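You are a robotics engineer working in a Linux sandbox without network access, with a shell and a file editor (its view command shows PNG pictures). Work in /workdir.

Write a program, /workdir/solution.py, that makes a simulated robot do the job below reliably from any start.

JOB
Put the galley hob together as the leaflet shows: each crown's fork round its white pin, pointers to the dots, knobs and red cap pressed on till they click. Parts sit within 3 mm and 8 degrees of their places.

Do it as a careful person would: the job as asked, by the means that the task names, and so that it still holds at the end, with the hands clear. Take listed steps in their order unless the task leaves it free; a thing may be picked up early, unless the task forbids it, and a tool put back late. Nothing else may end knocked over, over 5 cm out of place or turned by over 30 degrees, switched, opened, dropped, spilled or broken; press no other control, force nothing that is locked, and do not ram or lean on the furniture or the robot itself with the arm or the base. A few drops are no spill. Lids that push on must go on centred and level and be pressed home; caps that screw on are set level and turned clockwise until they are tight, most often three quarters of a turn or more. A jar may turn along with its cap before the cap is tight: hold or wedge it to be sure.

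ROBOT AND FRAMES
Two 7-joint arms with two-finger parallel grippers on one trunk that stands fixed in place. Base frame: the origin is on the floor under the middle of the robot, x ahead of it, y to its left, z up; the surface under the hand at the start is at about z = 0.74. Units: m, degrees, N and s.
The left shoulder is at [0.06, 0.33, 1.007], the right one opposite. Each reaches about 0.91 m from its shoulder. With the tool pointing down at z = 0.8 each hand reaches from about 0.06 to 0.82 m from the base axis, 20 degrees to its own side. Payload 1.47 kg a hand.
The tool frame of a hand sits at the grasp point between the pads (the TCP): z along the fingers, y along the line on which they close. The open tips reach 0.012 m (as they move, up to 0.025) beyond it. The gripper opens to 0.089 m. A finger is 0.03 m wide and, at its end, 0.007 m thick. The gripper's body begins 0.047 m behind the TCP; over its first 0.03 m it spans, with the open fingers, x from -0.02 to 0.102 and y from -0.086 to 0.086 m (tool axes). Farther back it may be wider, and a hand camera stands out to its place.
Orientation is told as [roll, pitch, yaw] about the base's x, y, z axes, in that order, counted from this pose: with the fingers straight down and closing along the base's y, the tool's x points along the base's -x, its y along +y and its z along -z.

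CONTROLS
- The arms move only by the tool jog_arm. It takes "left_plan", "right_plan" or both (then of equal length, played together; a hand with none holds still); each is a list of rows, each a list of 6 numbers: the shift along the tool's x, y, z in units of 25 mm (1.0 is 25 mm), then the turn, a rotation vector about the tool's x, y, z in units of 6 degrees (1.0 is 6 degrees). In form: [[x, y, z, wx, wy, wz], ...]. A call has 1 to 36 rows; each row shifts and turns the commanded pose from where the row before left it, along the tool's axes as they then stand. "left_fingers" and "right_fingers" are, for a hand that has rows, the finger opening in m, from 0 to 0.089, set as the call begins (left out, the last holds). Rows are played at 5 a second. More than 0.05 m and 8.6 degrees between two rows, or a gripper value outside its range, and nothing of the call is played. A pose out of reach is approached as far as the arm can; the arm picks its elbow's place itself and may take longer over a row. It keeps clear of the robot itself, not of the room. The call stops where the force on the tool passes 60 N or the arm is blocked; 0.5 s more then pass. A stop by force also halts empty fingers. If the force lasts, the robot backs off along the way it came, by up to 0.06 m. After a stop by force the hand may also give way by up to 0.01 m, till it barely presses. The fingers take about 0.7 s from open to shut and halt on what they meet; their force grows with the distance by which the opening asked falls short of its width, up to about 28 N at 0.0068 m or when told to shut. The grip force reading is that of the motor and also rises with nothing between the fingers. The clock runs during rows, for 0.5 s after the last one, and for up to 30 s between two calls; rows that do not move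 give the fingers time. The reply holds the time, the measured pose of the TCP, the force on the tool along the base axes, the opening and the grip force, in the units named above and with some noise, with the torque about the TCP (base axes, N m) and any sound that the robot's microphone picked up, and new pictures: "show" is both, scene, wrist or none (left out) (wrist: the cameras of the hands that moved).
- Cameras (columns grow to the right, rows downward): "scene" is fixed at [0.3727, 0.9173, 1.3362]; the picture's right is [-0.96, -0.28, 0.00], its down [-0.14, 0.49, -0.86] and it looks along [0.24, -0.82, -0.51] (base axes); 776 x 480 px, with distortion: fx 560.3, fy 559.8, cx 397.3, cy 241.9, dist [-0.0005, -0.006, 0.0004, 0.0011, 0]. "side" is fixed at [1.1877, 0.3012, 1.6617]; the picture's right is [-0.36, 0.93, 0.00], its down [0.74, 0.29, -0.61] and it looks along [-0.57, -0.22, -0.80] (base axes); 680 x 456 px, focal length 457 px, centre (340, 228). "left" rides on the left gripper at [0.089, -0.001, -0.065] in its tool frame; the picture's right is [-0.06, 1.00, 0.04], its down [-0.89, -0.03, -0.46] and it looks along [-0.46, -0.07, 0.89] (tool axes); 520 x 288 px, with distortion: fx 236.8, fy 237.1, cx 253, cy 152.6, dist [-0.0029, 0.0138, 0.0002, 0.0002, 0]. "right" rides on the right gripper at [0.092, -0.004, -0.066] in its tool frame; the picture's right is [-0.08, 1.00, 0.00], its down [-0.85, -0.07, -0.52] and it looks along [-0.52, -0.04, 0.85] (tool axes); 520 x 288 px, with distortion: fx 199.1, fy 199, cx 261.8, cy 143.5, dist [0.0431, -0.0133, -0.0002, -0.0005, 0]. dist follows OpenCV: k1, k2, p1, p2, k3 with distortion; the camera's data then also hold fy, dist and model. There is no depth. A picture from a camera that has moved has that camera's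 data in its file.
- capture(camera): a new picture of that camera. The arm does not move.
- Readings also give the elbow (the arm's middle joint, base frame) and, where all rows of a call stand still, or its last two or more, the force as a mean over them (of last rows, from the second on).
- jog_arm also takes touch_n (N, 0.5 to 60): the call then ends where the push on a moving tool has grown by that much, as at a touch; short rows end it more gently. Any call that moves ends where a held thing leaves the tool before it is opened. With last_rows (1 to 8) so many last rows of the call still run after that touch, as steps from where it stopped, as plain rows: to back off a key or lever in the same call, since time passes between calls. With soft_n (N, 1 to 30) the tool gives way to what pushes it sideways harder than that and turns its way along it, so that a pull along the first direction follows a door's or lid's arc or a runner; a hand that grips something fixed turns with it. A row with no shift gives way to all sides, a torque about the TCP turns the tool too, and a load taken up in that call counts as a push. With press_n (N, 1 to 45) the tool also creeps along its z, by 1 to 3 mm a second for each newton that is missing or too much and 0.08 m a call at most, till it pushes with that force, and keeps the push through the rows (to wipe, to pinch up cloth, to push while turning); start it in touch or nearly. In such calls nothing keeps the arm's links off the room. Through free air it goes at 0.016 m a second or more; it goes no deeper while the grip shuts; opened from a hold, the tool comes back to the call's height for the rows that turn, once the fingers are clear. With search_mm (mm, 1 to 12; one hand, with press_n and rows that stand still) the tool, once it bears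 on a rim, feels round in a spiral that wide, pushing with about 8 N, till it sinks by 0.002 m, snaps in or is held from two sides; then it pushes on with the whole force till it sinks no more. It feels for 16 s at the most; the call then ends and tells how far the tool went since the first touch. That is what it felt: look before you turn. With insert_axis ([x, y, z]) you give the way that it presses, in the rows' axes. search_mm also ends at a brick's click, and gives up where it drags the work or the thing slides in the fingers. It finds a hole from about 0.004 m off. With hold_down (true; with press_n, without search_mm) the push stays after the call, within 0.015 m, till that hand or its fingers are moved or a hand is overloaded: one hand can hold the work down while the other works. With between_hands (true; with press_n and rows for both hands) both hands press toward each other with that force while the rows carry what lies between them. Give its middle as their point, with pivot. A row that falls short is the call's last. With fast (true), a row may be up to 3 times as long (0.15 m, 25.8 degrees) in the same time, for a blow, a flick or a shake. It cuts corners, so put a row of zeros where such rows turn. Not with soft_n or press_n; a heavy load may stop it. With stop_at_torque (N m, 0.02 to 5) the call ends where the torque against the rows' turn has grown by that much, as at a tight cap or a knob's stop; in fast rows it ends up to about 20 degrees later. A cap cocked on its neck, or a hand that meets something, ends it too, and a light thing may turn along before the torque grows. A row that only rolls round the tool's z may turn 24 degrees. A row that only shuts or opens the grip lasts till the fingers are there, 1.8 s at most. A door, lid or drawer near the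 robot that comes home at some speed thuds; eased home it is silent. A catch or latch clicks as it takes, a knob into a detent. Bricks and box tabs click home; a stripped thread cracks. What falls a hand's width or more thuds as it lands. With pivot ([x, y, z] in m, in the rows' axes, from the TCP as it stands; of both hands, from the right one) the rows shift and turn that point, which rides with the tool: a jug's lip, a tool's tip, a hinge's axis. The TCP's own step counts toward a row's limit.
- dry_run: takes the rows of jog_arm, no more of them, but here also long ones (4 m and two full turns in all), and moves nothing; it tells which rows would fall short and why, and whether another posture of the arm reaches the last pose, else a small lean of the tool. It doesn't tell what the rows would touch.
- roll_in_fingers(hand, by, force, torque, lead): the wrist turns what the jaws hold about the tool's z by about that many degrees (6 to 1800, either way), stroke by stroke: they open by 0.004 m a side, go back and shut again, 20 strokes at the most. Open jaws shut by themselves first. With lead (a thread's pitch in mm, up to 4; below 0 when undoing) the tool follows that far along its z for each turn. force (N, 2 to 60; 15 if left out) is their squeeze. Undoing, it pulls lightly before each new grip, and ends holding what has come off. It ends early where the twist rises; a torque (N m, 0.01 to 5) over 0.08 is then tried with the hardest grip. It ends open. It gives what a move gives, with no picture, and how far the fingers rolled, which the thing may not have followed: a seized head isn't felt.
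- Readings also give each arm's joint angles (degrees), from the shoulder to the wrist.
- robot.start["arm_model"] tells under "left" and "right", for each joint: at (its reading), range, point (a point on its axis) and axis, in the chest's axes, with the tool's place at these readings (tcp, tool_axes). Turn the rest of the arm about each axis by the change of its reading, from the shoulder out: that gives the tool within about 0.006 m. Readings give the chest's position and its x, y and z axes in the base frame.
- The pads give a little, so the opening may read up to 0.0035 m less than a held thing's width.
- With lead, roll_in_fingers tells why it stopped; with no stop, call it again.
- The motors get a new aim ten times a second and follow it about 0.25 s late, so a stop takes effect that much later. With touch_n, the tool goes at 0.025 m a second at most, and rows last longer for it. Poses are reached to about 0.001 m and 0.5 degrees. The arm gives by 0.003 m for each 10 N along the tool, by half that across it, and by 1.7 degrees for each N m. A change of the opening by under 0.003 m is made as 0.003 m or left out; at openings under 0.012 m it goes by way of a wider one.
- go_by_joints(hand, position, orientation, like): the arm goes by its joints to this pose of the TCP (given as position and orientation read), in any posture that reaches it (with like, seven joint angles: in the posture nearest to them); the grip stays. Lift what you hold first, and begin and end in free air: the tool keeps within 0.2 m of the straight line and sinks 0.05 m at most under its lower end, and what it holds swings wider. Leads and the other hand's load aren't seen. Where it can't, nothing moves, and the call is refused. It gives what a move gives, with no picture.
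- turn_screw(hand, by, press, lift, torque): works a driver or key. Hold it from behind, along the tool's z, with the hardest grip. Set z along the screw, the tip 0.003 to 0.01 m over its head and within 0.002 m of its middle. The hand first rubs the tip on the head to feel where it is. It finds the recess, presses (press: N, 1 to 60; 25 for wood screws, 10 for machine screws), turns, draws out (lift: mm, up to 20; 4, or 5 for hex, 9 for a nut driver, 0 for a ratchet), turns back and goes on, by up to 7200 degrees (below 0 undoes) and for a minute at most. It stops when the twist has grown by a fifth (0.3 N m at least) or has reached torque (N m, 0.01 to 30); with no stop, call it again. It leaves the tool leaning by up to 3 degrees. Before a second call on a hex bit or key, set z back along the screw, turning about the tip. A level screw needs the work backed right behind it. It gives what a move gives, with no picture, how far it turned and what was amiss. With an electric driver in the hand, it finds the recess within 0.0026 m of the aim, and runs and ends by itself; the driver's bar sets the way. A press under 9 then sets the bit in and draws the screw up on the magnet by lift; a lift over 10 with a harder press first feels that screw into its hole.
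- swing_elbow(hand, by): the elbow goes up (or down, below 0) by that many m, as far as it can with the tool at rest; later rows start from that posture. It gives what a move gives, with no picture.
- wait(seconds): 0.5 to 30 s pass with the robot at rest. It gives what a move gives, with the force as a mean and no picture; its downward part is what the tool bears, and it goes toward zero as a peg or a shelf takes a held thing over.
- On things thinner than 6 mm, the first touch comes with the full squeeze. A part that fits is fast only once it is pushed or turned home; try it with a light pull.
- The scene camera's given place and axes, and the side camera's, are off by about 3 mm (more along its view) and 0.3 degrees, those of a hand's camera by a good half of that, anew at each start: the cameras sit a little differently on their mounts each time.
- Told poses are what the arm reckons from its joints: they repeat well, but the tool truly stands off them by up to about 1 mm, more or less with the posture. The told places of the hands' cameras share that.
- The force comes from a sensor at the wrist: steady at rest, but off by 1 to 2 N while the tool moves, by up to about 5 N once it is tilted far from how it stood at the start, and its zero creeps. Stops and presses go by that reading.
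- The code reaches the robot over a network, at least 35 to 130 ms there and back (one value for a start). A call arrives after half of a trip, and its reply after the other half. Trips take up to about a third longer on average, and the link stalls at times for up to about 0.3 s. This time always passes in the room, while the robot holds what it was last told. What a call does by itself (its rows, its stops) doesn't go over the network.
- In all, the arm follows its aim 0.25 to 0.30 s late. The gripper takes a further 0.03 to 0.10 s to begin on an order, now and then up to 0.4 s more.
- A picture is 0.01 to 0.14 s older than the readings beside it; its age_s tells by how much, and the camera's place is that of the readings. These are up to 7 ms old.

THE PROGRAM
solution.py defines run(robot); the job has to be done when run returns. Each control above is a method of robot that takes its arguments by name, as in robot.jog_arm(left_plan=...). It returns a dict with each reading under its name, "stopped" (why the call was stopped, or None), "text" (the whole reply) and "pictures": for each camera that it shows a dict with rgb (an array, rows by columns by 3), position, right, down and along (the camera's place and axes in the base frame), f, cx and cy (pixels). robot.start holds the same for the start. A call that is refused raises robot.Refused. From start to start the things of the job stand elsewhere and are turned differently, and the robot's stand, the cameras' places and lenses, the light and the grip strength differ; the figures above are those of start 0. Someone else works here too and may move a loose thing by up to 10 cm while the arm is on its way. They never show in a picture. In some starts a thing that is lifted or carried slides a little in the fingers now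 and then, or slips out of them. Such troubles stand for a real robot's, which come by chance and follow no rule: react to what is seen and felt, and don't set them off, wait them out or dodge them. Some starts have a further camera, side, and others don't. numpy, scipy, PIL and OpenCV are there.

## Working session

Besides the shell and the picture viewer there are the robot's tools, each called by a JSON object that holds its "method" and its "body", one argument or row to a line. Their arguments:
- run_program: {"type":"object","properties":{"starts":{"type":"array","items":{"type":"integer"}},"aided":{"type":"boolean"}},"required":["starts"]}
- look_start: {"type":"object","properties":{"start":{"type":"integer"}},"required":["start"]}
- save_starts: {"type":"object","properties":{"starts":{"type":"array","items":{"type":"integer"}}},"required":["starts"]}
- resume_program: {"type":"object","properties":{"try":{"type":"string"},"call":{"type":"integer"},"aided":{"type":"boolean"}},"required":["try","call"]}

Start 0 reads:
clock: 0.0
left_position: [0.4467, 0.1215, 1.0396]
left_orientation: [0.0, 0.0, 0.1]
left_contact_force: [0.0, 0.0, 0.0]
left_torque: [0.0, 0.0, 0.0]
left_gripper_width: 0.089
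left_grip_force: 0.0
left_joint angles: [40.9, -7.9, -11.7, 113.4, -1.7, 74.3, -150.2]
left_elbow: [0.075, 0.331, 1.3039]
right_position: [0.5481, -0.3323, 1.0321]
right_orientation: [0.0, 0.0, 0.1]
right_contact_force: [0.0, 0.0, 0.0]
right_torque: [0.0, 0.0, 0.0]
right_gripper_width: 0.089
right_grip_force: 0.1
right_joint angles: [104.6, -40.6, -80.4, 101.5, -40.0, 87.4, -150.7]
right_elbow: [0.157, -0.495, 1.235]
chest position: [0.0, 0.0, 1.007]
chest axes: [[1.0, 0.0003, 0.0], [-0.0003, 1.0, 0.0], [0.0, 0.0, 1.0]]
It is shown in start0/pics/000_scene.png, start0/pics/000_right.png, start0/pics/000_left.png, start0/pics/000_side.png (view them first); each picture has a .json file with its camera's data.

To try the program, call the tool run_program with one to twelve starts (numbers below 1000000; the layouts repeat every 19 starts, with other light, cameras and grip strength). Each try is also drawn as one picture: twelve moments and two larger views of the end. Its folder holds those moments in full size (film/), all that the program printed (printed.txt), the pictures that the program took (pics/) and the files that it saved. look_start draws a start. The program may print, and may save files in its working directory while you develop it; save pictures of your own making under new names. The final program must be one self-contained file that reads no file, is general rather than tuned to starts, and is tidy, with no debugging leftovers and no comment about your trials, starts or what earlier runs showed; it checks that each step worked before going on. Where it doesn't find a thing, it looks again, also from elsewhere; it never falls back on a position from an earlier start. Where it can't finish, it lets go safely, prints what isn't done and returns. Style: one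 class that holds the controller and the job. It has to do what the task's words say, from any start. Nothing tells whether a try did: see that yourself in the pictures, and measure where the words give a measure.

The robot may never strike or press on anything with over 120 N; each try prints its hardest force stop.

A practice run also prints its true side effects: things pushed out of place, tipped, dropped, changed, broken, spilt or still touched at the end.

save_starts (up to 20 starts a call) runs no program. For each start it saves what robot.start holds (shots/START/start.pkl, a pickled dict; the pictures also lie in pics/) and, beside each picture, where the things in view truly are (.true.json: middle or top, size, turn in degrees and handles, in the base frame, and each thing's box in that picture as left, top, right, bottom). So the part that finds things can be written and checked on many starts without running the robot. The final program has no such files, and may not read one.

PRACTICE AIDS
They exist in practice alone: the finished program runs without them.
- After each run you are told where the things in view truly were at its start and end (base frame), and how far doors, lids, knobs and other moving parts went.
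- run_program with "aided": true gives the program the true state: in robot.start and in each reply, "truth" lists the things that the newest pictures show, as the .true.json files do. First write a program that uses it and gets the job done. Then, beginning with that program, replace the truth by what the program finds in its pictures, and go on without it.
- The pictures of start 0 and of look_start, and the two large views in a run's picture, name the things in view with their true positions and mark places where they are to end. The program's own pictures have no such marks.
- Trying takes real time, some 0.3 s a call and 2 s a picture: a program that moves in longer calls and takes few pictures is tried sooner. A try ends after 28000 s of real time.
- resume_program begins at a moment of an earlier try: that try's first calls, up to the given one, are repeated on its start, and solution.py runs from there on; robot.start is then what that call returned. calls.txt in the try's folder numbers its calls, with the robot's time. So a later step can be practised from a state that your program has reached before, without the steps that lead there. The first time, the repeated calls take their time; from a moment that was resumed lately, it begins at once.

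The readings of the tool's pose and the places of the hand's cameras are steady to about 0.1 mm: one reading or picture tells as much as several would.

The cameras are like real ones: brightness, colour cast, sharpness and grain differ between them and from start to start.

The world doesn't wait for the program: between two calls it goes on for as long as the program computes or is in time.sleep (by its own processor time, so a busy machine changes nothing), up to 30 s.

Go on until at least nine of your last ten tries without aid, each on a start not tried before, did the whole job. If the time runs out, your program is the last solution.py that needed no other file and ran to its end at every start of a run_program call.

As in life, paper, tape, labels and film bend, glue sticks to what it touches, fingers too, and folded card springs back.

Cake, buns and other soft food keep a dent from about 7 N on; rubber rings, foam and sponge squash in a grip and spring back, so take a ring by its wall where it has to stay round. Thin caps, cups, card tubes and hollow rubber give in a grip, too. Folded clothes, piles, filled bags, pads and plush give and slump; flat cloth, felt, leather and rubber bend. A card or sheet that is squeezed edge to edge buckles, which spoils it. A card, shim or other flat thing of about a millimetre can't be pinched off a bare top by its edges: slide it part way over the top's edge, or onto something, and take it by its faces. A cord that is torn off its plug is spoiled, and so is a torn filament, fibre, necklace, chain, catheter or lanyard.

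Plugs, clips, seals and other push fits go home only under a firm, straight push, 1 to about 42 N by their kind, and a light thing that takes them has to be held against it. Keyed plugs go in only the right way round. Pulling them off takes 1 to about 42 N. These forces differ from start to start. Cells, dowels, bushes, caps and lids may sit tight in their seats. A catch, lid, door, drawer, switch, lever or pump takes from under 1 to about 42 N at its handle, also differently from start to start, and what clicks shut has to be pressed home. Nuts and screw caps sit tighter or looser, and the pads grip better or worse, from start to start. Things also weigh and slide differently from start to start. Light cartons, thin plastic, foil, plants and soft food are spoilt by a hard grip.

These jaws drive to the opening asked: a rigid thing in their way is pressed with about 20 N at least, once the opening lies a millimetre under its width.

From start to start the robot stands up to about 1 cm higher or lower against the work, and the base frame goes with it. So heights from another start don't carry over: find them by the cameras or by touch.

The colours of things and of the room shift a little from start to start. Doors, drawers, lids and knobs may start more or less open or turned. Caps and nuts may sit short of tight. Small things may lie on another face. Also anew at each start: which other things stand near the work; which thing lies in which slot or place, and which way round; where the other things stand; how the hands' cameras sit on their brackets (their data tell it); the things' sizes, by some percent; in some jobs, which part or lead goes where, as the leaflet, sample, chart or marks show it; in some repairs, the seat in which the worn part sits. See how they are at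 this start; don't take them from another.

```bash
cd /workdir; ls -laR . | head -60; nproc; free -g; python3 -V
```

```text
.:
total 16
drwxr-xr-x  4 agent agent 4096 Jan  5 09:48 .
drwxr-xr-x 22 root  root  4096 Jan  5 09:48 ..
drwxr-xr-x  2 agent agent 4096 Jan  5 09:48 pics
drwxr-xr-x  3 agent agent 4096 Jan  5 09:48 start0

./pics:
total 8
drwxr-xr-x 2 agent agent 4096 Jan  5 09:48 .
drwxr-xr-x 4 agent agent 4096 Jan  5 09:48 ..

./start0:
total 12
drwxr-xr-x 3 agent agent 4096 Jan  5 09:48 .
drwxr-xr-x 4 agent agent 4096 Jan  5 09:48 ..
drwxr-xr-x 2 agent agent 4096 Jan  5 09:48 pics

./start0/pics:
total 1404
drwxr-xr-x 2 agent agent   4096 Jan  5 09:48 .
drwxr-xr-x 3 agent agent   4096 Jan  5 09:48 ..
-rw-r--r-- 1 agent agent    274 Jan  1  1970 000_left.json
-rw-r--r-- 1 agent agent 224657 Jan  1  1970 000_left.png
-rw-r--r-- 1 agent agent    276 Jan  1  1970 000_right.json
-rw-r--r-- 1 agent agent 235148 Jan  1  1970 000_right.png
-rw-r--r-- 1 agent agent    277 Jan  1  1970 000_scene.json
-rw-r--r-- 1 agent agent 492507 Jan  1  1970 000_scene.png
-rw-r--r-- 1 agent agent    194 Jan  1  1970 000_side.json
-rw-r--r-- 1 agent agent 451923 Jan  1  1970 000_side.png
2
               total        used        free      shared  buff/cache   available
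Mem:               3           0           3           0           0           3
Swap:              0           0           0
Python 3.13.15
```

View /workdir/start0/pics/000_scene.png

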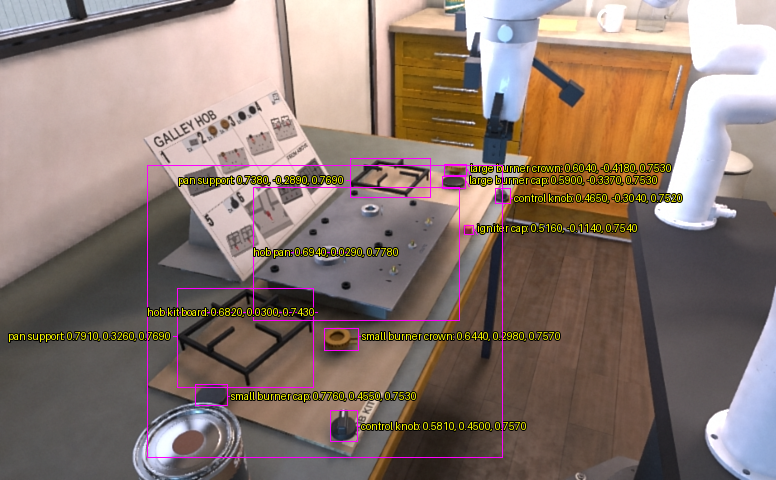

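View /workdir/start0/pics/000_right.png

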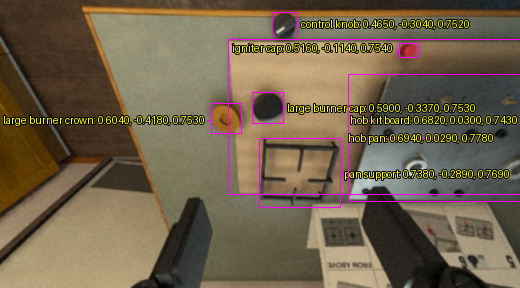

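View /workdir/start0/pics/000_left.png

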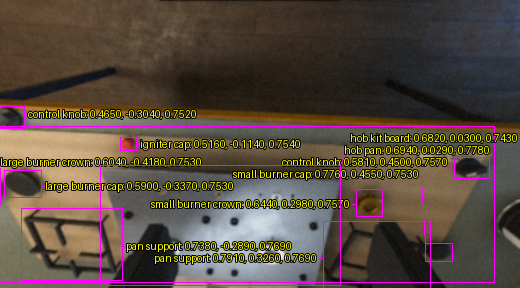

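View /workdir/start0/pics/000_side.png

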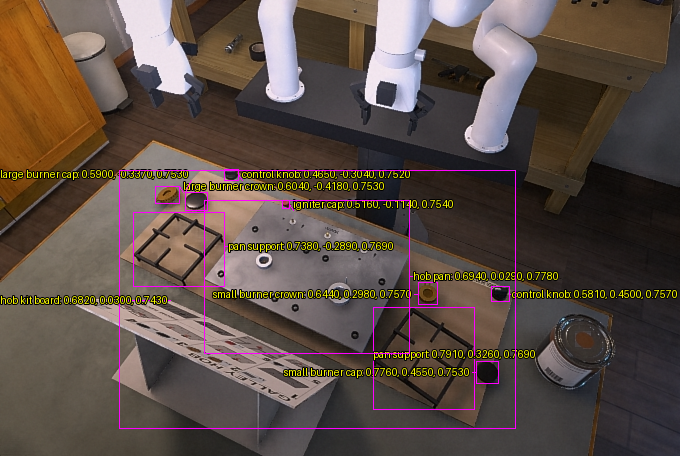

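{"method": "save_starts", "body": {
  "starts": [0,1,2,3,4,5,6,7,8,9,10,11,12,13,14,15,16,17,18]
}}

```text
shots/0: start.pkl, pics/000_scene.true.json, pics/000_right.true.json, pics/000_left.true.json, pics/000_side.true.json
shots/1: start.pkl, pics/000_scene.true.json, pics/000_right.true.json, pics/000_left.true.json, pics/000_side.true.json
shots/2: start.pkl, pics/000_scene.true.json, pics/000_right.true.json, pics/000_left.true.json, pics/000_side.true.json
shots/3: start.pkl, pics/000_scene.true.json, pics/000_right.true.json, pics/000_left.true.json, pics/000_side.true.json
shots/4: start.pkl, pics/000_scene.true.json, pics/000_right.true.json, pics/000_left.true.json, pics/000_side.true.json
shots/5: start.pkl, pics/000_scene.true.json, pics/000_right.true.json, pics/000_left.true.json, pics/000_side.true.json
shots/6: start.pkl, pics/000_scene.true.json, pics/000_right.true.json, pics/000_left.true.json, pics/000_side.true.json
shots/7: start.pkl, pics/000_scene.true.json, pics/000_right.true.json, pics/000_left.true.json, pics/000_side.true.json
shots/8: start.pkl, pics/000_scene.true.json, pics/000_right.true.json, pics/000_left.true.json, pics/000_side.true.json
shots/9: start.pkl, pics/000_scene.true.json, pics/000_right.true.json, pics/000_left.true.json, pics/000_side.true.json
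shots/10: start.pkl, pics/000_scene.true.json, pics/000_right.true.json, pics/000_left.true.json, pics/000_side.true.json
shots/11: start.pkl, pics/000_scene.true.json, pics/000_right.true.json, pics/000_left.true.json, pics/000_side.true.json
shots/12: start.pkl, pics/000_scene.true.json, pics/000_right.true.json, pics/000_left.true.json, pics/000_side.true.json
shots/13: start.pkl, pics/000_scene.true.json, pics/000_right.true.json, pics/000_left.true.json, pics/000_side.true.json
shots/14: start.pkl, pics/000_scene.true.json, pics/000_right.true.json, pics/000_left.true.json, pics/000_side.true.json
shots/15: start.pkl, pics/000_scene.true.json, pics/000_right.true.json, pics/000_left.true.json, pics/000_side.true.json
shots/16: start.pkl, pics/000_scene.true.json, pics/000_right.true.json, pics/000_left.true.json, pics/000_side.true.json
shots/17: start.pkl, pics/000_scene.true.json, pics/000_right.true.json, pics/000_left.true.json, pics/000_side.true.json
shots/18: start.pkl, pics/000_scene.true.json, pics/000_right.true.json, pics/000_left.true.json, pics/000_side.true.json
```

```bash
cd /workdir; cat start0/pics/*.json; pip list 2>/dev/null
```

```text
{"position": [0.3583, 0.1208, 1.105], "right": [0.0588, 0.9973, -0.044], "down": [0.8853, -0.0318, 0.464], "along": [0.4614, -0.0662, -0.8847], "f": 236.8, "cx": 253.0, "cy": 152.6, "fy": 237.1, "dist": [-0.0029, 0.0138, 0.0002, 0.0002, 0], "model": "radial", "age_s": 0.11}{"position": [0.4565, -0.336, 1.0974], "right": [0.0822, 0.9966, 0.0004], "down": [0.8501, -0.0703, 0.5217], "along": [0.52, -0.0425, -0.8531], "f": 199.1, "cx": 261.8, "cy": 143.5, "fy": 199.0, "dist": [0.0431, -0.0133, -0.0002, -0.0005, 0], "model": "radial", "age_s": 0.12}{"position": [0.3727, 0.9173, 1.3362], "right": [-0.9607, -0.2774, 0.0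], "down": [-0.1424, 0.4931, -0.8582], "along": [0.2381, -0.8246, -0.5132], "f": 560.3, "cx": 397.3, "cy": 241.9, "fy": 559.8, "dist": [-0.0005, -0.006, 0.0004, 0.0011, 0], "model": "radial", "age_s": 0.117}{"position": [1.1877, 0.3012, 1.6617], "right": [-0.36, 0.933, 0.0], "down": [0.7423, 0.2864, -0.6057], "along": [-0.5651, -0.218, -0.7957], "f": 456.8, "cx": 340.0, "cy": 228.0, "age_s": 0.112}
```

```bash
cd /workdir; mkdir -p v; cat > truth.py <<'E'
import json,glob,pickle
def truth(s):
    T={}
    for f in sorted(glob.glob(f'/workdir/shots/{s}/pics/*.true.json')):
        for t in json.load(open(f))['things']:
            T[(t['name'],tuple(t.get('centre',t.get('top'))))]=t
    return [T[k] for k in sorted(T)]
if __name__=='__main__':
  for s in range(19):
    d=pickle.load(open(f'shots/{s}/start.pkl','rb'))
    print('==',s,d['left_position'],d['right_position'],d['chest position'],{k:(v['rgb'].shape[:2],v['f']) for k,v in d['pictures'].items()}, d['pictures']['scene']['position'])
    for t in truth(s):
        print('  ',t['name'],t.get('centre'),t['size'],t['yaw'],t['tilt'],t['foot_top_z'],{k:v for k,v in t.items() if k not in('name','centre','size','yaw','tilt','foot_top_z','box')} or '')
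E
python3 truth.py | head -150
```

```text
== 0 [0.4467, 0.1215, 1.0396] [0.5481, -0.3323, 1.0321] [0.0, 0.0, 1.007] {'scene': ((480, 776), 560.3), 'right': ((288, 520), 199.1), 'left': ((288, 520), 236.8), 'side': ((456, 680), 456.8)} [0.3727 0.9173 1.3362]
   control knob [0.465, -0.304, 0.752] [0.035, 0.035, 0.023] -154.0 0 [0.74, 0.763] 
   control knob [0.581, 0.45, 0.757] [0.035, 0.035, 0.023] -163.0 0 [0.746, 0.769] 
   hob kit board [0.682, 0.03, 0.743] [0.879, 0.329, 0.006] -95.0 0 [0.74, 0.746] 
   hob pan [0.694, 0.029, 0.778] [0.389, 0.267, 0.065] -95.0 0 [0.746, 0.811] 
   igniter cap [0.516, -0.114, 0.754] [0.018, 0.018, 0.016] 1.0 0 [0.746, 0.761] 
   large burner cap [0.59, -0.337, 0.753] [0.056, 0.056, 0.015] -5.0 0 [0.746, 0.761] 
   large burner crown [0.604, -0.418, 0.753] [0.054, 0.065, 0.022] 31.0 17 [0.73, 0.776] 
   light bulb box [0.782, -0.568, 0.799] [0.062, 0.062, 0.118] 54.0 0 [0.74, 0.858] 
   pan support [0.738, -0.289, 0.769] [0.148, 0.148, 0.047] 172.0 0 [0.746, 0.792] 
   pan support [0.791, 0.326, 0.769] [0.148, 0.148, 0.047] 74.0 0 [0.746, 0.792] 
   small burner cap [0.776, 0.455, 0.753] [0.043, 0.043, 0.015] 145.0 0 [0.746, 0.761] 
   small burner crown [0.644, 0.298, 0.757] [0.041, 0.052, 0.022] -75.0 0 [0.746, 0.768] 
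== 1 [0.5364, 0.3327, 0.9994] [0.449, -0.1128, 1.0539] [-0.0001, 0.0002, 1.007] {'scene': ((480, 776), 556.8), 'right': ((288, 520), 220.8), 'left': ((288, 520), 230.3), 'side': ((456, 680), 626.4)} [ 0.4771 -0.8194  1.3135]
   control knob [0.501, 0.075, 0.744] [0.036, 0.036, 0.024] -83.0 0 [0.732, 0.756] 
   control knob [0.545, 0.431, 0.75] [0.036, 0.036, 0.024] -127.0 0 [0.738, 0.762] 
   hob kit board [0.68, 0.133, 0.735] [0.851, 0.315, 0.006] -87.0 0 [0.732, 0.738] 
   hob pan [0.692, 0.134, 0.772] [0.404, 0.277, 0.068] -87.0 0 [0.738, 0.805] 
   igniter cap [0.522, -0.107, 0.74] [0.019, 0.019, 0.016] 173.0 0 [0.732, 0.748] 
   large burner cap [0.553, -0.311, 0.739] [0.059, 0.059, 0.015] -19.0 0 [0.732, 0.747] 
   large burner crown [0.658, -0.291, 0.749] [0.056, 0.068, 0.023] 23.0 0 [0.738, 0.761] 
   pan support [0.764, 0.501, 0.759] [0.153, 0.153, 0.048] -24.0 2 [0.732, 0.786] 
   pan support [0.767, -0.16, 0.762] [0.153, 0.153, 0.048] 94.0 0 [0.738, 0.786] 
   small burner cap [0.554, 0.562, 0.742] [0.044, 0.044, 0.015] 108.0 21 [0.726, 0.759] 
   small burner crown [0.607, 0.384, 0.749] [0.042, 0.053, 0.023] -67.0 0 [0.738, 0.761] 
== 2 [0.4515, 0.1011, 1.0235] [0.3011, -0.6499, 1.0264] [0.0001, 0.0, 1.007] {'scene': ((480, 776), 617.4), 'right': ((288, 520), 239.3), 'left': ((288, 520), 242.1), 'side': ((456, 680), 534.3)} [0.1502 0.8692 1.2757]
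   control knob [0.501, 0.31, 0.758] [0.036, 0.036, 0.024] -124.0 0 [0.746, 0.771] 
   control knob [0.587, -0.389, 0.758] [0.036, 0.036, 0.024] 40.0 0 [0.746, 0.771] 
   hob kit board [0.662, 0.021, 0.744] [0.852, 0.337, 0.006] -84.0 0 [0.741, 0.746] 
   hob pan [0.675, 0.022, 0.78] [0.401, 0.276, 0.067] -84.0 0 [0.746, 0.814] 
   igniter cap [0.523, -0.158, 0.754] [0.019, 0.019, 0.016] -114.0 0 [0.746, 0.762] 
   large burner cap [0.694, -0.409, 0.753] [0.058, 0.058, 0.015] -9.0 22 [0.732, 0.774] 
   large burner crown [0.626, -0.24, 0.758] [0.056, 0.067, 0.023] -104.0 0 [0.746, 0.77] 
   light bulb box [0.6, -0.568, 0.8] [0.062, 0.062, 0.118] 15.0 0 [0.741, 0.859] 
   pan support [0.724, 0.376, 0.771] [0.153, 0.153, 0.048] 104.0 0 [0.746, 0.795] 
   pan support [0.783, -0.299, 0.771] [0.153, 0.153, 0.048] -82.0 0 [0.746, 0.795] 
   small burner cap [0.506, 0.413, 0.754] [0.044, 0.044, 0.015] 115.0 0 [0.746, 0.762] 
   small burner crown [0.57, 0.267, 0.758] [0.042, 0.053, 0.023] -64.0 0 [0.746, 0.77] 
== 3 [0.4626, 0.0095, 1.0816] [0.4696, -0.423, 1.0407] [-0.0, -0.0001, 1.007] {'scene': ((480, 776), 643.2), 'right': ((288, 520), 226.0), 'left': ((288, 520), 236.5), 'side': ((456, 680), 452.3)} [0.035  0.6651 1.2515]
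   control knob [0.466, -0.346, 0.759] [0.034, 0.034, 0.022] 60.0 17 [0.742, 0.776] 
   control knob [0.58, 0.205, 0.761] [0.034, 0.034, 0.022] -137.0 0 [0.75, 0.772] 
   hob kit board [0.667, -0.121, 0.747] [0.873, 0.331, 0.006] -97.0 0 [0.744, 0.75] 
   hob pan [0.679, -0.122, 0.781] [0.373, 0.257, 0.063] -97.0 0 [0.75, 0.813] 
   igniter cap [0.476, -0.42, 0.757] [0.018, 0.018, 0.015] -116.0 0 [0.75, 0.765] 
   large burner cap [0.565, -0.483, 0.757] [0.054, 0.054, 0.014] -7.0 0 [0.75, 0.764] 
   large burner crown [0.573, -0.372, 0.761] [0.052, 0.063, 0.021] -117.0 0 [0.75, 0.771] 
   light bulb box [0.614, -0.688, 0.803] [0.062, 0.062, 0.118] 100.0 0 [0.744, 0.862] 
   pan support [0.724, -0.439, 0.772] [0.142, 0.142, 0.045] 173.0 0 [0.75, 0.795] 
   pan support [0.811, 0.218, 0.772] [0.142, 0.142, 0.045] -13.0 0 [0.75, 0.795] 
   small burner cap [0.625, 0.3, 0.757] [0.041, 0.041, 0.014] 114.0 0 [0.75, 0.764] 
   small burner crown [0.636, 0.146, 0.761] [0.039, 0.049, 0.021] -77.0 0 [0.75, 0.771] 
== 4 [0.4625, 0.0085, 1.0962] [0.3616, -0.3585, 1.0965] [-0.0001, 0.0001, 1.0069] {'scene': ((480, 776), 649.7), 'right': ((288, 520), 194.4), 'left': ((288, 520), 212.3), 'side': ((456, 680), 542.4)} [-0.0049 -0.7998  1.1367]
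   control knob [0.517, -0.318, 0.756] [0.033, 0.033, 0.022] -55.0 0 [0.745, 0.767] 
   control knob [0.602, 0.379, 0.756] [0.033, 0.033, 0.022] 134.0 0 [0.745, 0.767] 
   hob kit board [0.671, -0.019, 0.742] [0.866, 0.336, 0.006] -95.0 0 [0.74, 0.745] 
   hob pan [0.683, -0.02, 0.776] [0.369, 0.254, 0.062] -95.0 0 [0.745, 0.807] 
   igniter cap [0.596, -0.444, 0.753] [0.018, 0.018, 0.015] -4.0 0 [0.745, 0.76] 
   large burner cap [0.582, -0.382, 0.752] [0.054, 0.054, 0.014] -5.0 0 [0.745, 0.759] 
   large burner crown [0.492, -0.418, 0.756] [0.052, 0.062, 0.021] 10.0 0 [0.745, 0.767] 
   pan support [0.736, -0.347, 0.767] [0.14, 0.14, 0.044] -99.0 0 [0.745, 0.79] 
   pan support [0.797, 0.357, 0.765] [0.14, 0.14, 0.044] -64.0 2 [0.74, 0.79] 
   small burner cap [0.672, 0.396, 0.752] [0.041, 0.041, 0.014] -59.0 0 [0.745, 0.759] 
   small burner crown [0.627, 0.244, 0.756] [0.039, 0.049, 0.021] -75.0 0 [0.745, 0.767] 
== 5 [0.4615, 0.0273, 1.0788] [0.44, -0.4969, 1.036] [-0.0, 0.0001, 1.0069] {'scene': ((480, 776), 626.4), 'right': ((288, 520), 216.1), 'left': ((288, 520), 244.3), 'side': ((456, 680), 428.9)} [-0.0278 -0.7859  1.0862]
   control knob [0.517, -0.323, 0.758] [0.037, 0.037, 0.025] -119.0 0 [0.745, 0.77] 
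   control knob [0.576, 0.204, 0.758] [0.037, 0.037, 0.025] -132.0 0 [0.745, 0.77] 
   hob kit board [0.687, -0.096, 0.742] [0.824, 0.324, 0.006] -92.0 0 [0.739, 0.745] 
   hob pan [0.699, -0.097, 0.78] [0.415, 0.285, 0.07] -92.0 0 [0.745, 0.815] 
   igniter cap [0.495, -0.518, 0.748] [0.02, 0.02, 0.017] 176.0 0 [0.74, 0.756] 
   large burner cap [0.611, -0.504, 0.753] [0.06, 0.06, 0.016] -13.0 0 [0.745, 0.761] 
   large burner crown [0.615, -0.339, 0.757] [0.058, 0.07, 0.024] -112.0 0 [0.745, 0.769] 
   pan support [0.754, -0.399, 0.77] [0.158, 0.158, 0.05] 91.0 0 [0.745, 0.795] 
   pan support [0.779, 0.2, 0.77] [0.158, 0.158, 0.05] 85.0 0 [0.745, 0.795] 
   small burner cap [0.588, 0.304, 0.753] [0.046, 0.046, 0.016] -123.0 0 [0.745, 0.761] 
   small burner crown [0.518, 0.07, 0.751] [0.044, 0.055, 0.024] 41.0 0 [0.739, 0.763] 
   wood stain tin [0.727, -0.653, 0.798] [0.108, 0.108, 0.118] -138.0 0 [0.739, 0.857] 
== 6 [0.4144, 0.2059, 1.0724] [0.3726, -0.1208, 1.0959] [-0.0001, -0.0, 1.0068] {'scene': ((480, 776), 633.2), 'right': ((288, 520), 233.4), 'left': ((288, 520), 198.1), 'side': ((456, 680), 447.8)} [-0.0053  0.7977  1.2851]
   control knob [0.471, 0.178, 0.756] [0.034, 0.034, 0.023] 45.0 12 [0.74, 0.772] 
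   control knob [0.511, 0.42, 0.759] [0.034, 0.034, 0.023] -127.0 0 [0.747, 0.77] 
   hob kit board [0.647, 0.129, 0.744] [0.83, 0.318, 0.006] -87.0 0 [0.741, 0.747] 
   hob pan [0.659, 0.13, 0.779] [0.382, 0.263, 0.064] -87.0 0 [0.747, 0.811] 
   igniter cap [0.478, -0.036, 0.749] [0.018, 0.018, 0.015] 124.0 0 [0.741, 0.757] 
   large burner cap [0.585, -0.323, 0.749] [0.055, 0.055, 0.015] -13.0 0 [0.741, 0.756] 
   large burner crown [0.598, -0.122, 0.758] [0.054, 0.064, 0.022] -107.0 0 [0.747, 0.769] 
   pan support [0.714, 0.45, 0.77] [0.145, 0.145, 0.046] -7.0 0 [0.747, 0.793] 
   pan support [0.747, -0.156, 0.77] [0.145, 0.145, 0.046] 91.0 0 [0.747, 0.793] 
   small burner cap [0.594, 0.553, 0.751] [0.042, 0.042, 0.015] 152.0 19 [0.735, 0.768] 
   small burner crown [0.574, 0.374, 0.758] [0.04, 0.051, 0.022] -67.0 0 [0.747, 0.769] 
== 7 [0.3873, 0.0589, 1.0544] [0.4569, -0.4079, 1.0221] [0.0001, 0.0, 1.0069] {'scene': ((480, 776), 656.2), 'right': ((288, 520), 231.4), 'left': ((288, 520), 234.9), 'side': ((456, 680), 430.4)} [-0.0259 -0.7879  1.0822]
   control knob [0.532, 0.268, 0.748] [0.037, 0.037, 0.025] -129.0 0 [0.736, 0.761] 
   control knob [0.583, -0.494, 0.746] [0.037, 0.037, 0.025] 72.0 12 [0.729, 0.763] 
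   hob kit board [0.664, -0.043, 0.733] [0.877, 0.333, 0.006] -89.0 0 [0.73, 0.736] 
   hob pan [0.677, -0.043, 0.771] [0.414, 0.284, 0.069] -89.0 0 [0.736, 0.805] 
   igniter cap [0.506, -0.234, 0.744] [0.02, 0.02, 0.017] 37.0 0 [0.736, 0.753] 
   large burner cap [0.612, -0.418, 0.744] [0.06, 0.06, 0.016] 1.0 0 [0.736, 0.752] 
   large burner crown [0.605, -0.306, 0.748] [0.058, 0.069, 0.024] -109.0 0 [0.736, 0.76] 
   pan support [0.74, 0.291, 0.761] [0.157, 0.157, 0.05] 96.0 0 [0.736, 0.786] 
   pan support [0.751, -0.361, 0.761] [0.157, 0.157, 0.05] -85.0 0 [0.736, 0.786] 
   small burner cap [0.585, 0.378, 0.744] [0.045, 0.045, 0.016] 56.0 0 [0.736, 0.752] 
   small burner crown [0.597, 0.218, 0.748] [0.043, 0.055, 0.024] -69.0 0 [0.736, 0.76] 
== 8 [0.4628, 0.0219, 1.0556] [0.3663, -0.2829, 1.09] [0.0, 0.0001, 1.0072] {'scene': ((480, 776), 622.5), 'right': ((288, 520), 220.4), 'left': ((288, 520), 223.0), 'side': ((456, 680), 450.5)} [0.3355 0.7592 1.317 ]
   control knob [0.495, -0.397, 0.761] [0.033, 0.033, 0.022] 134.0 0 [0.75, 0.772] 
   control knob [0.568, 0.247, 0.761] [0.033, 0.033, 0.022] -133.0 0 [0.75, 0.772] 
   hob kit board [0.678, -0.055, 0.747] [0.827, 0.331, 0.006] -93.0 0 [0.744, 0.75] 
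   hob pan [0.69, -0.056, 0.781] [0.37, 0.255, 0.062] -93.0 0 [0.75, 0.812] 
   igniter cap [0.638, -0.442, 0.757] [0.018, 0.018, 0.015] -34.0 0 [0.75, 0.765] 
   large burner cap [0.569, -0.48, 0.751] [0.054, 0.054, 0.014] -82.0 1 [0.744, 0.759] 
   large burner crown [0.601, -0.299, 0.761] [0.052, 0.062, 0.021] -113.0 0 [0.75, 0.771] 
   pan support [0.735, -0.35, 0.772] [0.141, 0.141, 0.044] 174.0 0 [0.75, 0.794] 
   pan support [0.783, 0.251, 0.772] [0.141, 0.141, 0.044] 173.0 0 [0.75, 0.794] 
   small burner cap [0.639, 0.3, 0.757] [0.041, 0.041, 0.014] -3.0 0 [0.75, 0.764] 
   small burner crown [0.628, 0.195, 0.761] [0.039, 0.049, 0.021] -73.0 0 [0.75, 0.771] 
== 9 [0.3606, 0.1518, 1.0821] [0.4361, -0.1558, 1.0361] [0.0, 0.0, 1.0071] {'scene': ((480, 776), 609.5), 'right': ((288, 520), 208.5), 'left': ((288, 520), 226.4), 'side': ((456, 680), 508.6)} [ 0.2689 -0.8348  1.0979]
   control knob [0.502, 0.017, 0.755] [0.037, 0.037, 0.024] -63.0 12 [0.738, 0.772] 
   control knob [0.502, 0.435, 0.757] [0.037, 0.037, 0.024] -123.0 0 [0.745, 0.77] 
   hob pan [0.67, 0.139, 0.779] [0.408, 0.28, 0.068] -83.0 0 [0.745, 0.813] 
   igniter cap [0.517, -0.123, 0.748] [0.019, 0.019, 0.016] -124.0 0 [0.739, 0.756] 
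   large burner cap [0.691, -0.313, 0.747] [0.059, 0.059, 0.015] 70.0 0 [0.739, 0.755] 
   large burner crown [0.541, -0.332, 0.751] [0.057, 0.068, 0.023] 26.0 0 [0.739, 0.763] 
   pan support [0.687, 0.497, 0.77] [0.155, 0.155, 0.049] -173.0 0 [0.745, 0.794] 
   pan support [0.771, -0.177, 0.77] [0.155, 0.155, 0.049] 97.0 0 [0.745, 0.794] 
   small burner cap [0.559, 0.502, 0.753] [0.045, 0.045, 0.015] 7.0 0 [0.745, 0.761] 
   small burner crown [0.463, 0.318, 0.751] [0.043, 0.054, 0.023] -11.0 0 [0.739, 0.763] 
== 10 [0.4621, -0.0301, 1.0312] [0.4332, -0.4722, 1.0303] [0.0001, 0.0001, 1.0071] {'scene': ((480, 776), 643.2), 'right': ((288, 520), 220.8), 'left': ((288, 520), 229.6), 'side': ((456, 680), 490.4)} [-0.0292 -0.8709  1.0769]
   control knob [0.521, -0.19, 0.756] [0.036, 0.036, 0.024] -36.0 14 [0.739, 0.774] 
   control knob [0.611, 0.172, 0.758] [0.036, 0.036, 0.024] -137.0 0 [0.746, 0.77] 
   hob kit board [0.693, -0.153, 0.743] [0.872, 0.315, 0.006] -97.0 0 [0.74, 0.746] 
   hob pan [0.705, -0.154, 0.78] [0.4, 0.275, 0.067] -97.0 0 [0.746, 0.813] 
   igniter cap [0.5, -0.567, 0.754] [0.019, 0.019, 0.016] 179.0 0 [0.746, 0.762] 
   large burner cap [0.595, -0.557, 0.754] [0.058, 0.058, 0.015] 68.0 0 [0.746, 0.762] 
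   large burner crown [0.602, -0.404, 0.758] [0.056, 0.067, 0.023] -117.0 0 [0.746, 0.769] 
   light bulb box [0.64, -0.727, 0.799] [0.062, 0.062, 0.118] 79.0 0 [0.74, 0.858] 
   pan support [0.738, -0.456, 0.77] [0.152, 0.152, 0.048] 78.0 0 [0.746, 0.794] 
   pan support [0.824, 0.146, 0.77] [0.152, 0.152, 0.048] 94.0 0 [0.746, 0.794] 
   small burner cap [0.678, 0.272, 0.754] [0.044, 0.044, 0.015] -6.0 0 [0.746, 0.762] 
   small burner crown [0.664, 0.113, 0.758] [0.042, 0.053, 0.023] -77.0 0 [0.746, 0.769] 
== 11 [0.4466, 0.1218, 1.0414] [0.421, -0.2839, 1.0713] [0.0001, -0.0, 1.0071] {'scene': ((480, 776), 649.7), 'right': ((288, 520), 208.8), 'left': ((288, 520), 191.4), 'side': ((456, 680), 405.7)} [ 0.0285 -0.8111  1.1371]
   control knob [0.553, 0.302, 0.752] [0.035, 0.035, 0.023] -127.0 0 [0.741, 0.764] 
   control knob [0.556, -0.441, 0.747] [0.035, 0.035, 0.023] 179.0 0 [0.735, 0.758] 
   hob kit board [0.692, 0.008, 0.738] [0.843, 0.321, 0.006] -87.0 0 [0.735, 0.741] 
   hob pan [0.704, 0.009, 0.773] [0.389, 0.267, 0.065] -87.0 0 [0.741, 0.806] 
   igniter cap [0.554, -0.26, 0.749] [0.018, 0.018, 0.016] 86.0 0 [0.741, 0.756] 
   large burner cap [0.656, -0.354, 0.748] [0.056, 0.056, 0.015] 3.0 0 [0.741, 0.756] 
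   large burner crown [0.645, -0.247, 0.752] [0.054, 0.065, 0.022] -107.0 0 [0.741, 0.763] 
   pan support [0.78, -0.311, 0.764] [0.148, 0.148, 0.047] 95.0 0 [0.741, 0.787] 
   pan support [0.797, 0.334, 0.764] [0.148, 0.148, 0.047] 122.0 0 [0.741, 0.787] 
   small burner cap [0.584, 0.404, 0.748] [0.043, 0.043, 0.015] 173.0 0 [0.741, 0.756] 
   small burner crown [0.511, 0.085, 0.746] [0.041, 0.052, 0.022] -43.0 0 [0.735, 0.757] 
== 12 [0.3863, 0.0625, 1.1024] [0.4161, -0.3353, 1.0265] [0.0001, 0.0002, 1.0069] {'scene': ((480, 776), 636.9), 'right': ((288, 520), 228.1), 'left': ((288, 520), 250.6), 'side': ((456, 680), 456.5)} [0.0135 1.1547 1.1478]
   control knob [0.493, -0.459, 0.758] [0.033, 0.033, 0.022] -153.0 0 [0.747, 0.769] 
```

```bash
cd /workdir; python3 -c "
import pickle,cv2,numpy as np
ims=[]
for s in range(19):
    d=pickle.load(open(f'shots/{s}/start.pkl','rb'))
    im=d['pictures']['scene']['rgb'][:,:,::-1].copy()
    im=cv2.resize(im,(776,480))
    cv2.putText(im,str(s),(10,30),0,1,(0,255,0),2)
    ims.append(im)
ims.append(ims[0]*0)
for k in range(3):
    cv2.imwrite(f'v/sc{k}.png',np.vstack([np.hstack(ims[6*k+2*i:6*k+2*i+2]) for i in range(3)]))
d=pickle.load(open(f'shots/0/start.pkl','rb'))
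im=d['pictures']['scene']['rgb'][:,:,::-1]
cv2.imwrite('v/a.png',cv2.resize(im[70:460,130:520],None,fx=3.5,fy=3.5,interpolation=cv2.INTER_CUBIC))
"
```

```text
(no output)
```

View /workdir/v/a.png

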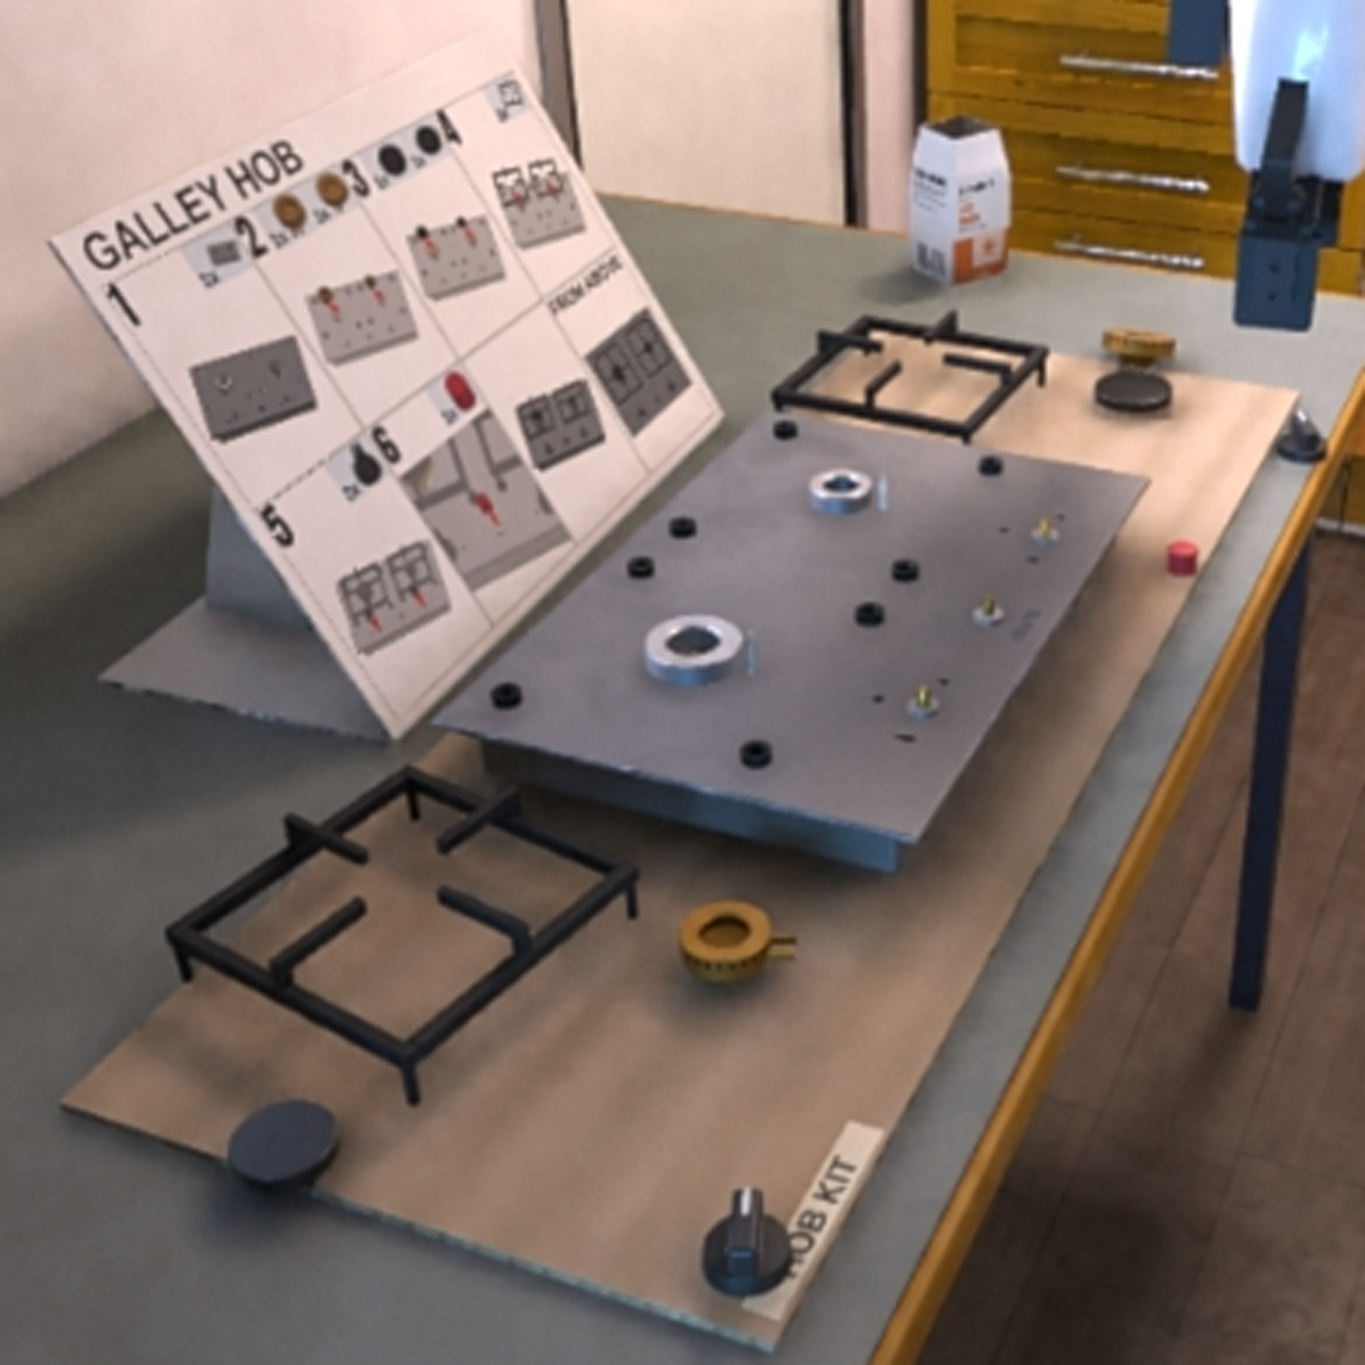

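View /workdir/v/sc0.png

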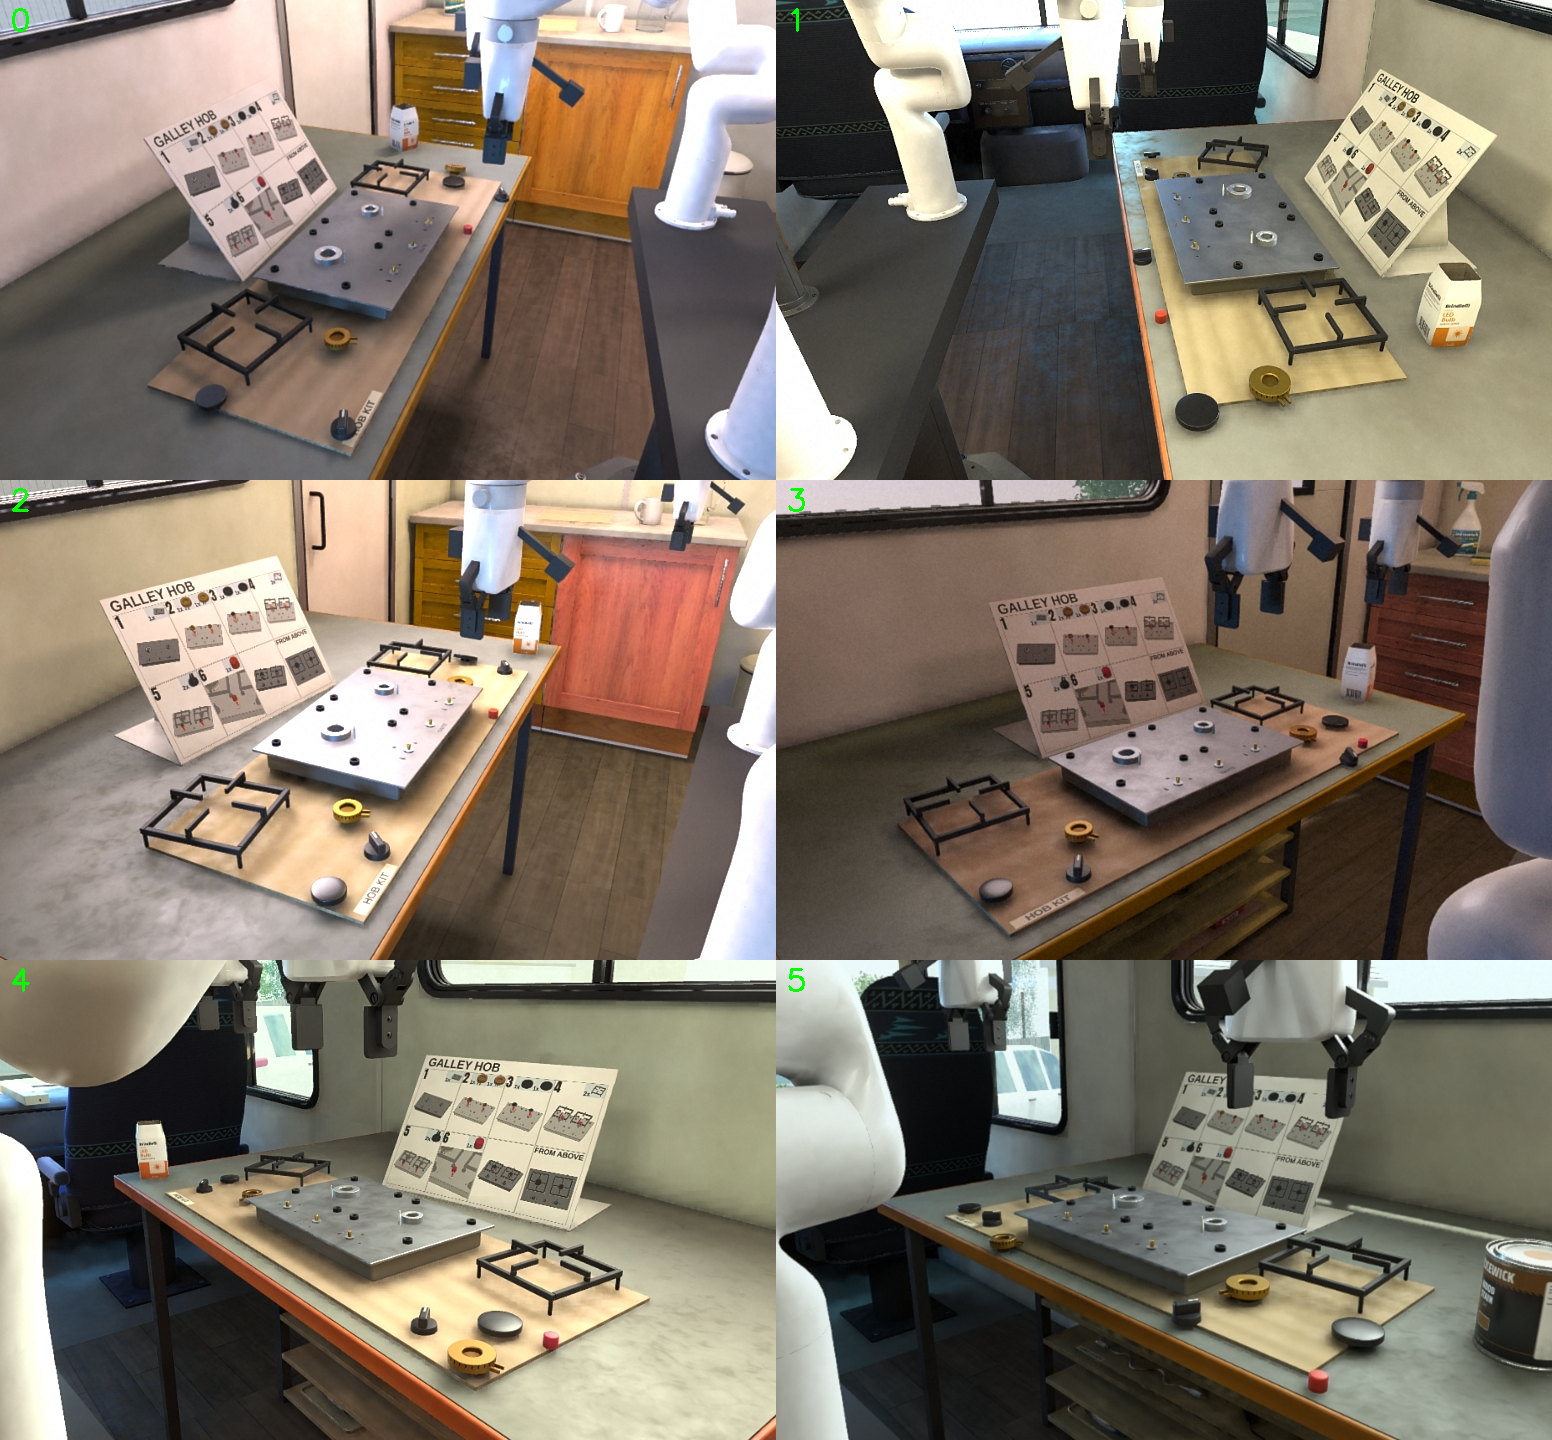

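```bash
cd /workdir; python3 -c "
from truth import truth
import pickle
sh={'control knob':'K','hob kit board':'B','hob pan':'P','igniter cap':'I','large burner cap':'LC','large burner crown':'LR','pan support':'S','small burner cap':'SC','small burner crown':'SR'}
for s in range(12,19):
    d=pickle.load(open(f'shots/{s}/start.pkl','rb'))
    print('==',s,list(d['pictures']))
    print(' | '.join(f\"{sh.get(t['name'],t['name'])} {t['centre'][0]:.3f},{t['centre'][1]:.3f},{t['centre'][2]:.3f} y{t['yaw']:.0f} t{t['tilt']}\"+(' sz%s'%t['size'] if t['name']=='hob pan' else '') for t in truth(s)))
"
```

```text
== 12 ['scene', 'right', 'left', 'side']
K 0.493,-0.459,0.758 y-153 t0 | K 0.584,0.263,0.763 y-136 t0 | I 0.481,-0.243,0.757 y-127 t24 | LC 0.602,-0.439,0.759 y-102 t0 | LR 0.584,-0.281,0.763 y-116 t0 | S 0.724,-0.343,0.774 y-18 t0 | S 0.792,0.256,0.774 y76 t0 | SC 0.661,0.391,0.754 y115 t0 | SR 0.640,0.208,0.763 y-76 t0
== 13 ['scene', 'right', 'left', 'side']
K 0.488,-0.173,0.762 y-39 t17 | K 0.557,0.382,0.763 y-133 t0 | B 0.670,0.083,0.749 y-93 t0 | P 0.682,0.083,0.783 y-93 t0 sz[0.376, 0.258, 0.063] | I 0.612,-0.364,0.754 y35 t0 | LC 0.510,-0.340,0.754 y-25 t0 | LR 0.596,-0.158,0.763 y-113 t0 | S 0.737,-0.218,0.775 y-172 t0 | S 0.765,0.393,0.775 y84 t0 | SC 0.607,0.508,0.754 y61 t0 | SR 0.497,0.378,0.757 y-165 t0
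== 14 ['scene', 'right', 'left', 'side']
K 0.487,0.141,0.766 y162 t19 | K 0.495,0.670,0.767 y-10 t0 | B 0.642,0.286,0.752 y-83 t0 | P 0.654,0.287,0.789 y-83 t0 sz[0.41, 0.282, 0.069] | I 0.598,-0.158,0.758 y177 t90 | LC 0.677,-0.151,0.757 y-122 t0 | LR 0.608,0.032,0.767 y-103 t0 | S 0.692,0.654,0.777 y-10 t2 | S 0.758,-0.004,0.780 y100 t0 | SC 0.541,0.629,0.763 y7 t0 | SR 0.454,0.348,0.762 y-19 t25
== 15 ['scene', 'right', 'left', 'side']
K 0.514,-0.217,0.756 y93 t13 | K 0.542,0.378,0.758 y-128 t0 | P 0.692,0.069,0.779 y-88 t0 sz[0.389, 0.268, 0.065] | I 0.513,-0.382,0.748 y-12 t0 | LC 0.611,-0.373,0.753 y89 t0 | LR 0.626,-0.196,0.757 y-108 t0 | S 0.755,0.382,0.769 y95 t0 | S 0.772,-0.248,0.769 y-4 t0 | SC 0.682,0.498,0.753 y148 t0 | SR 0.607,0.328,0.757 y-68 t0
== 16 ['scene', 'right', 'left', 'side']
K 0.536,-0.243,0.758 y39 t0 | K 0.613,0.438,0.758 y-164 t0 | B 0.678,0.026,0.744 y-87 t0 | P 0.690,0.027,0.778 y-87 t0 sz[0.376, 0.258, 0.063] | I 0.569,-0.378,0.754 y45 t0 | LC 0.636,-0.344,0.754 y3 t0 | LR 0.626,-0.235,0.757 y-107 t0 | S 0.753,0.369,0.769 y169 t0 | S 0.776,-0.309,0.769 y86 t0 | SC 0.602,0.392,0.754 y3 t0 | SR 0.602,0.282,0.757 y-67 t0
== 17 ['scene', 'right', 'left', 'side']
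K 0.519,-0.094,0.762 y-121 t11 | K 0.576,0.472,0.765 y88 t0 | B 0.690,0.079,0.749 y-87 t0 | P 0.703,0.080,0.788 y-87 t0 sz[0.428, 0.294, 0.072] | I 0.687,-0.317,0.761 y-42 t0 | LC 0.652,-0.275,0.760 y3 t0 | LR 0.512,0.025,0.761 y-25 t16 | S 0.751,0.404,0.778 y4 t0 | S 0.789,-0.215,0.778 y96 t0 | SC 0.611,0.426,0.760 y3 t0 | SR 0.612,0.321,0.764 y-67 t0 | wood stain tin 0.642,-0.495,0.805 y-63 t0
== 18 ['scene', 'right', 'left', 'side']
K 0.498,-0.261,0.748 y-26 t0 | K 0.533,0.348,0.748 y-130 t0 | B 0.659,0.042,0.734 y-90 t0 | P 0.671,0.042,0.769 y-90 t0 sz[0.386, 0.266, 0.065] | I 0.690,-0.405,0.739 y163 t0 | LC 0.600,-0.322,0.744 y0 t0 | LR 0.488,-0.376,0.747 y95 t17 | S 0.743,-0.292,0.760 y99 t0 | S 0.752,0.406,0.757 y-167 t2 | SC 0.601,0.406,0.744 y0 t0 | SR 0.596,0.297,0.748 y-70 t0
```

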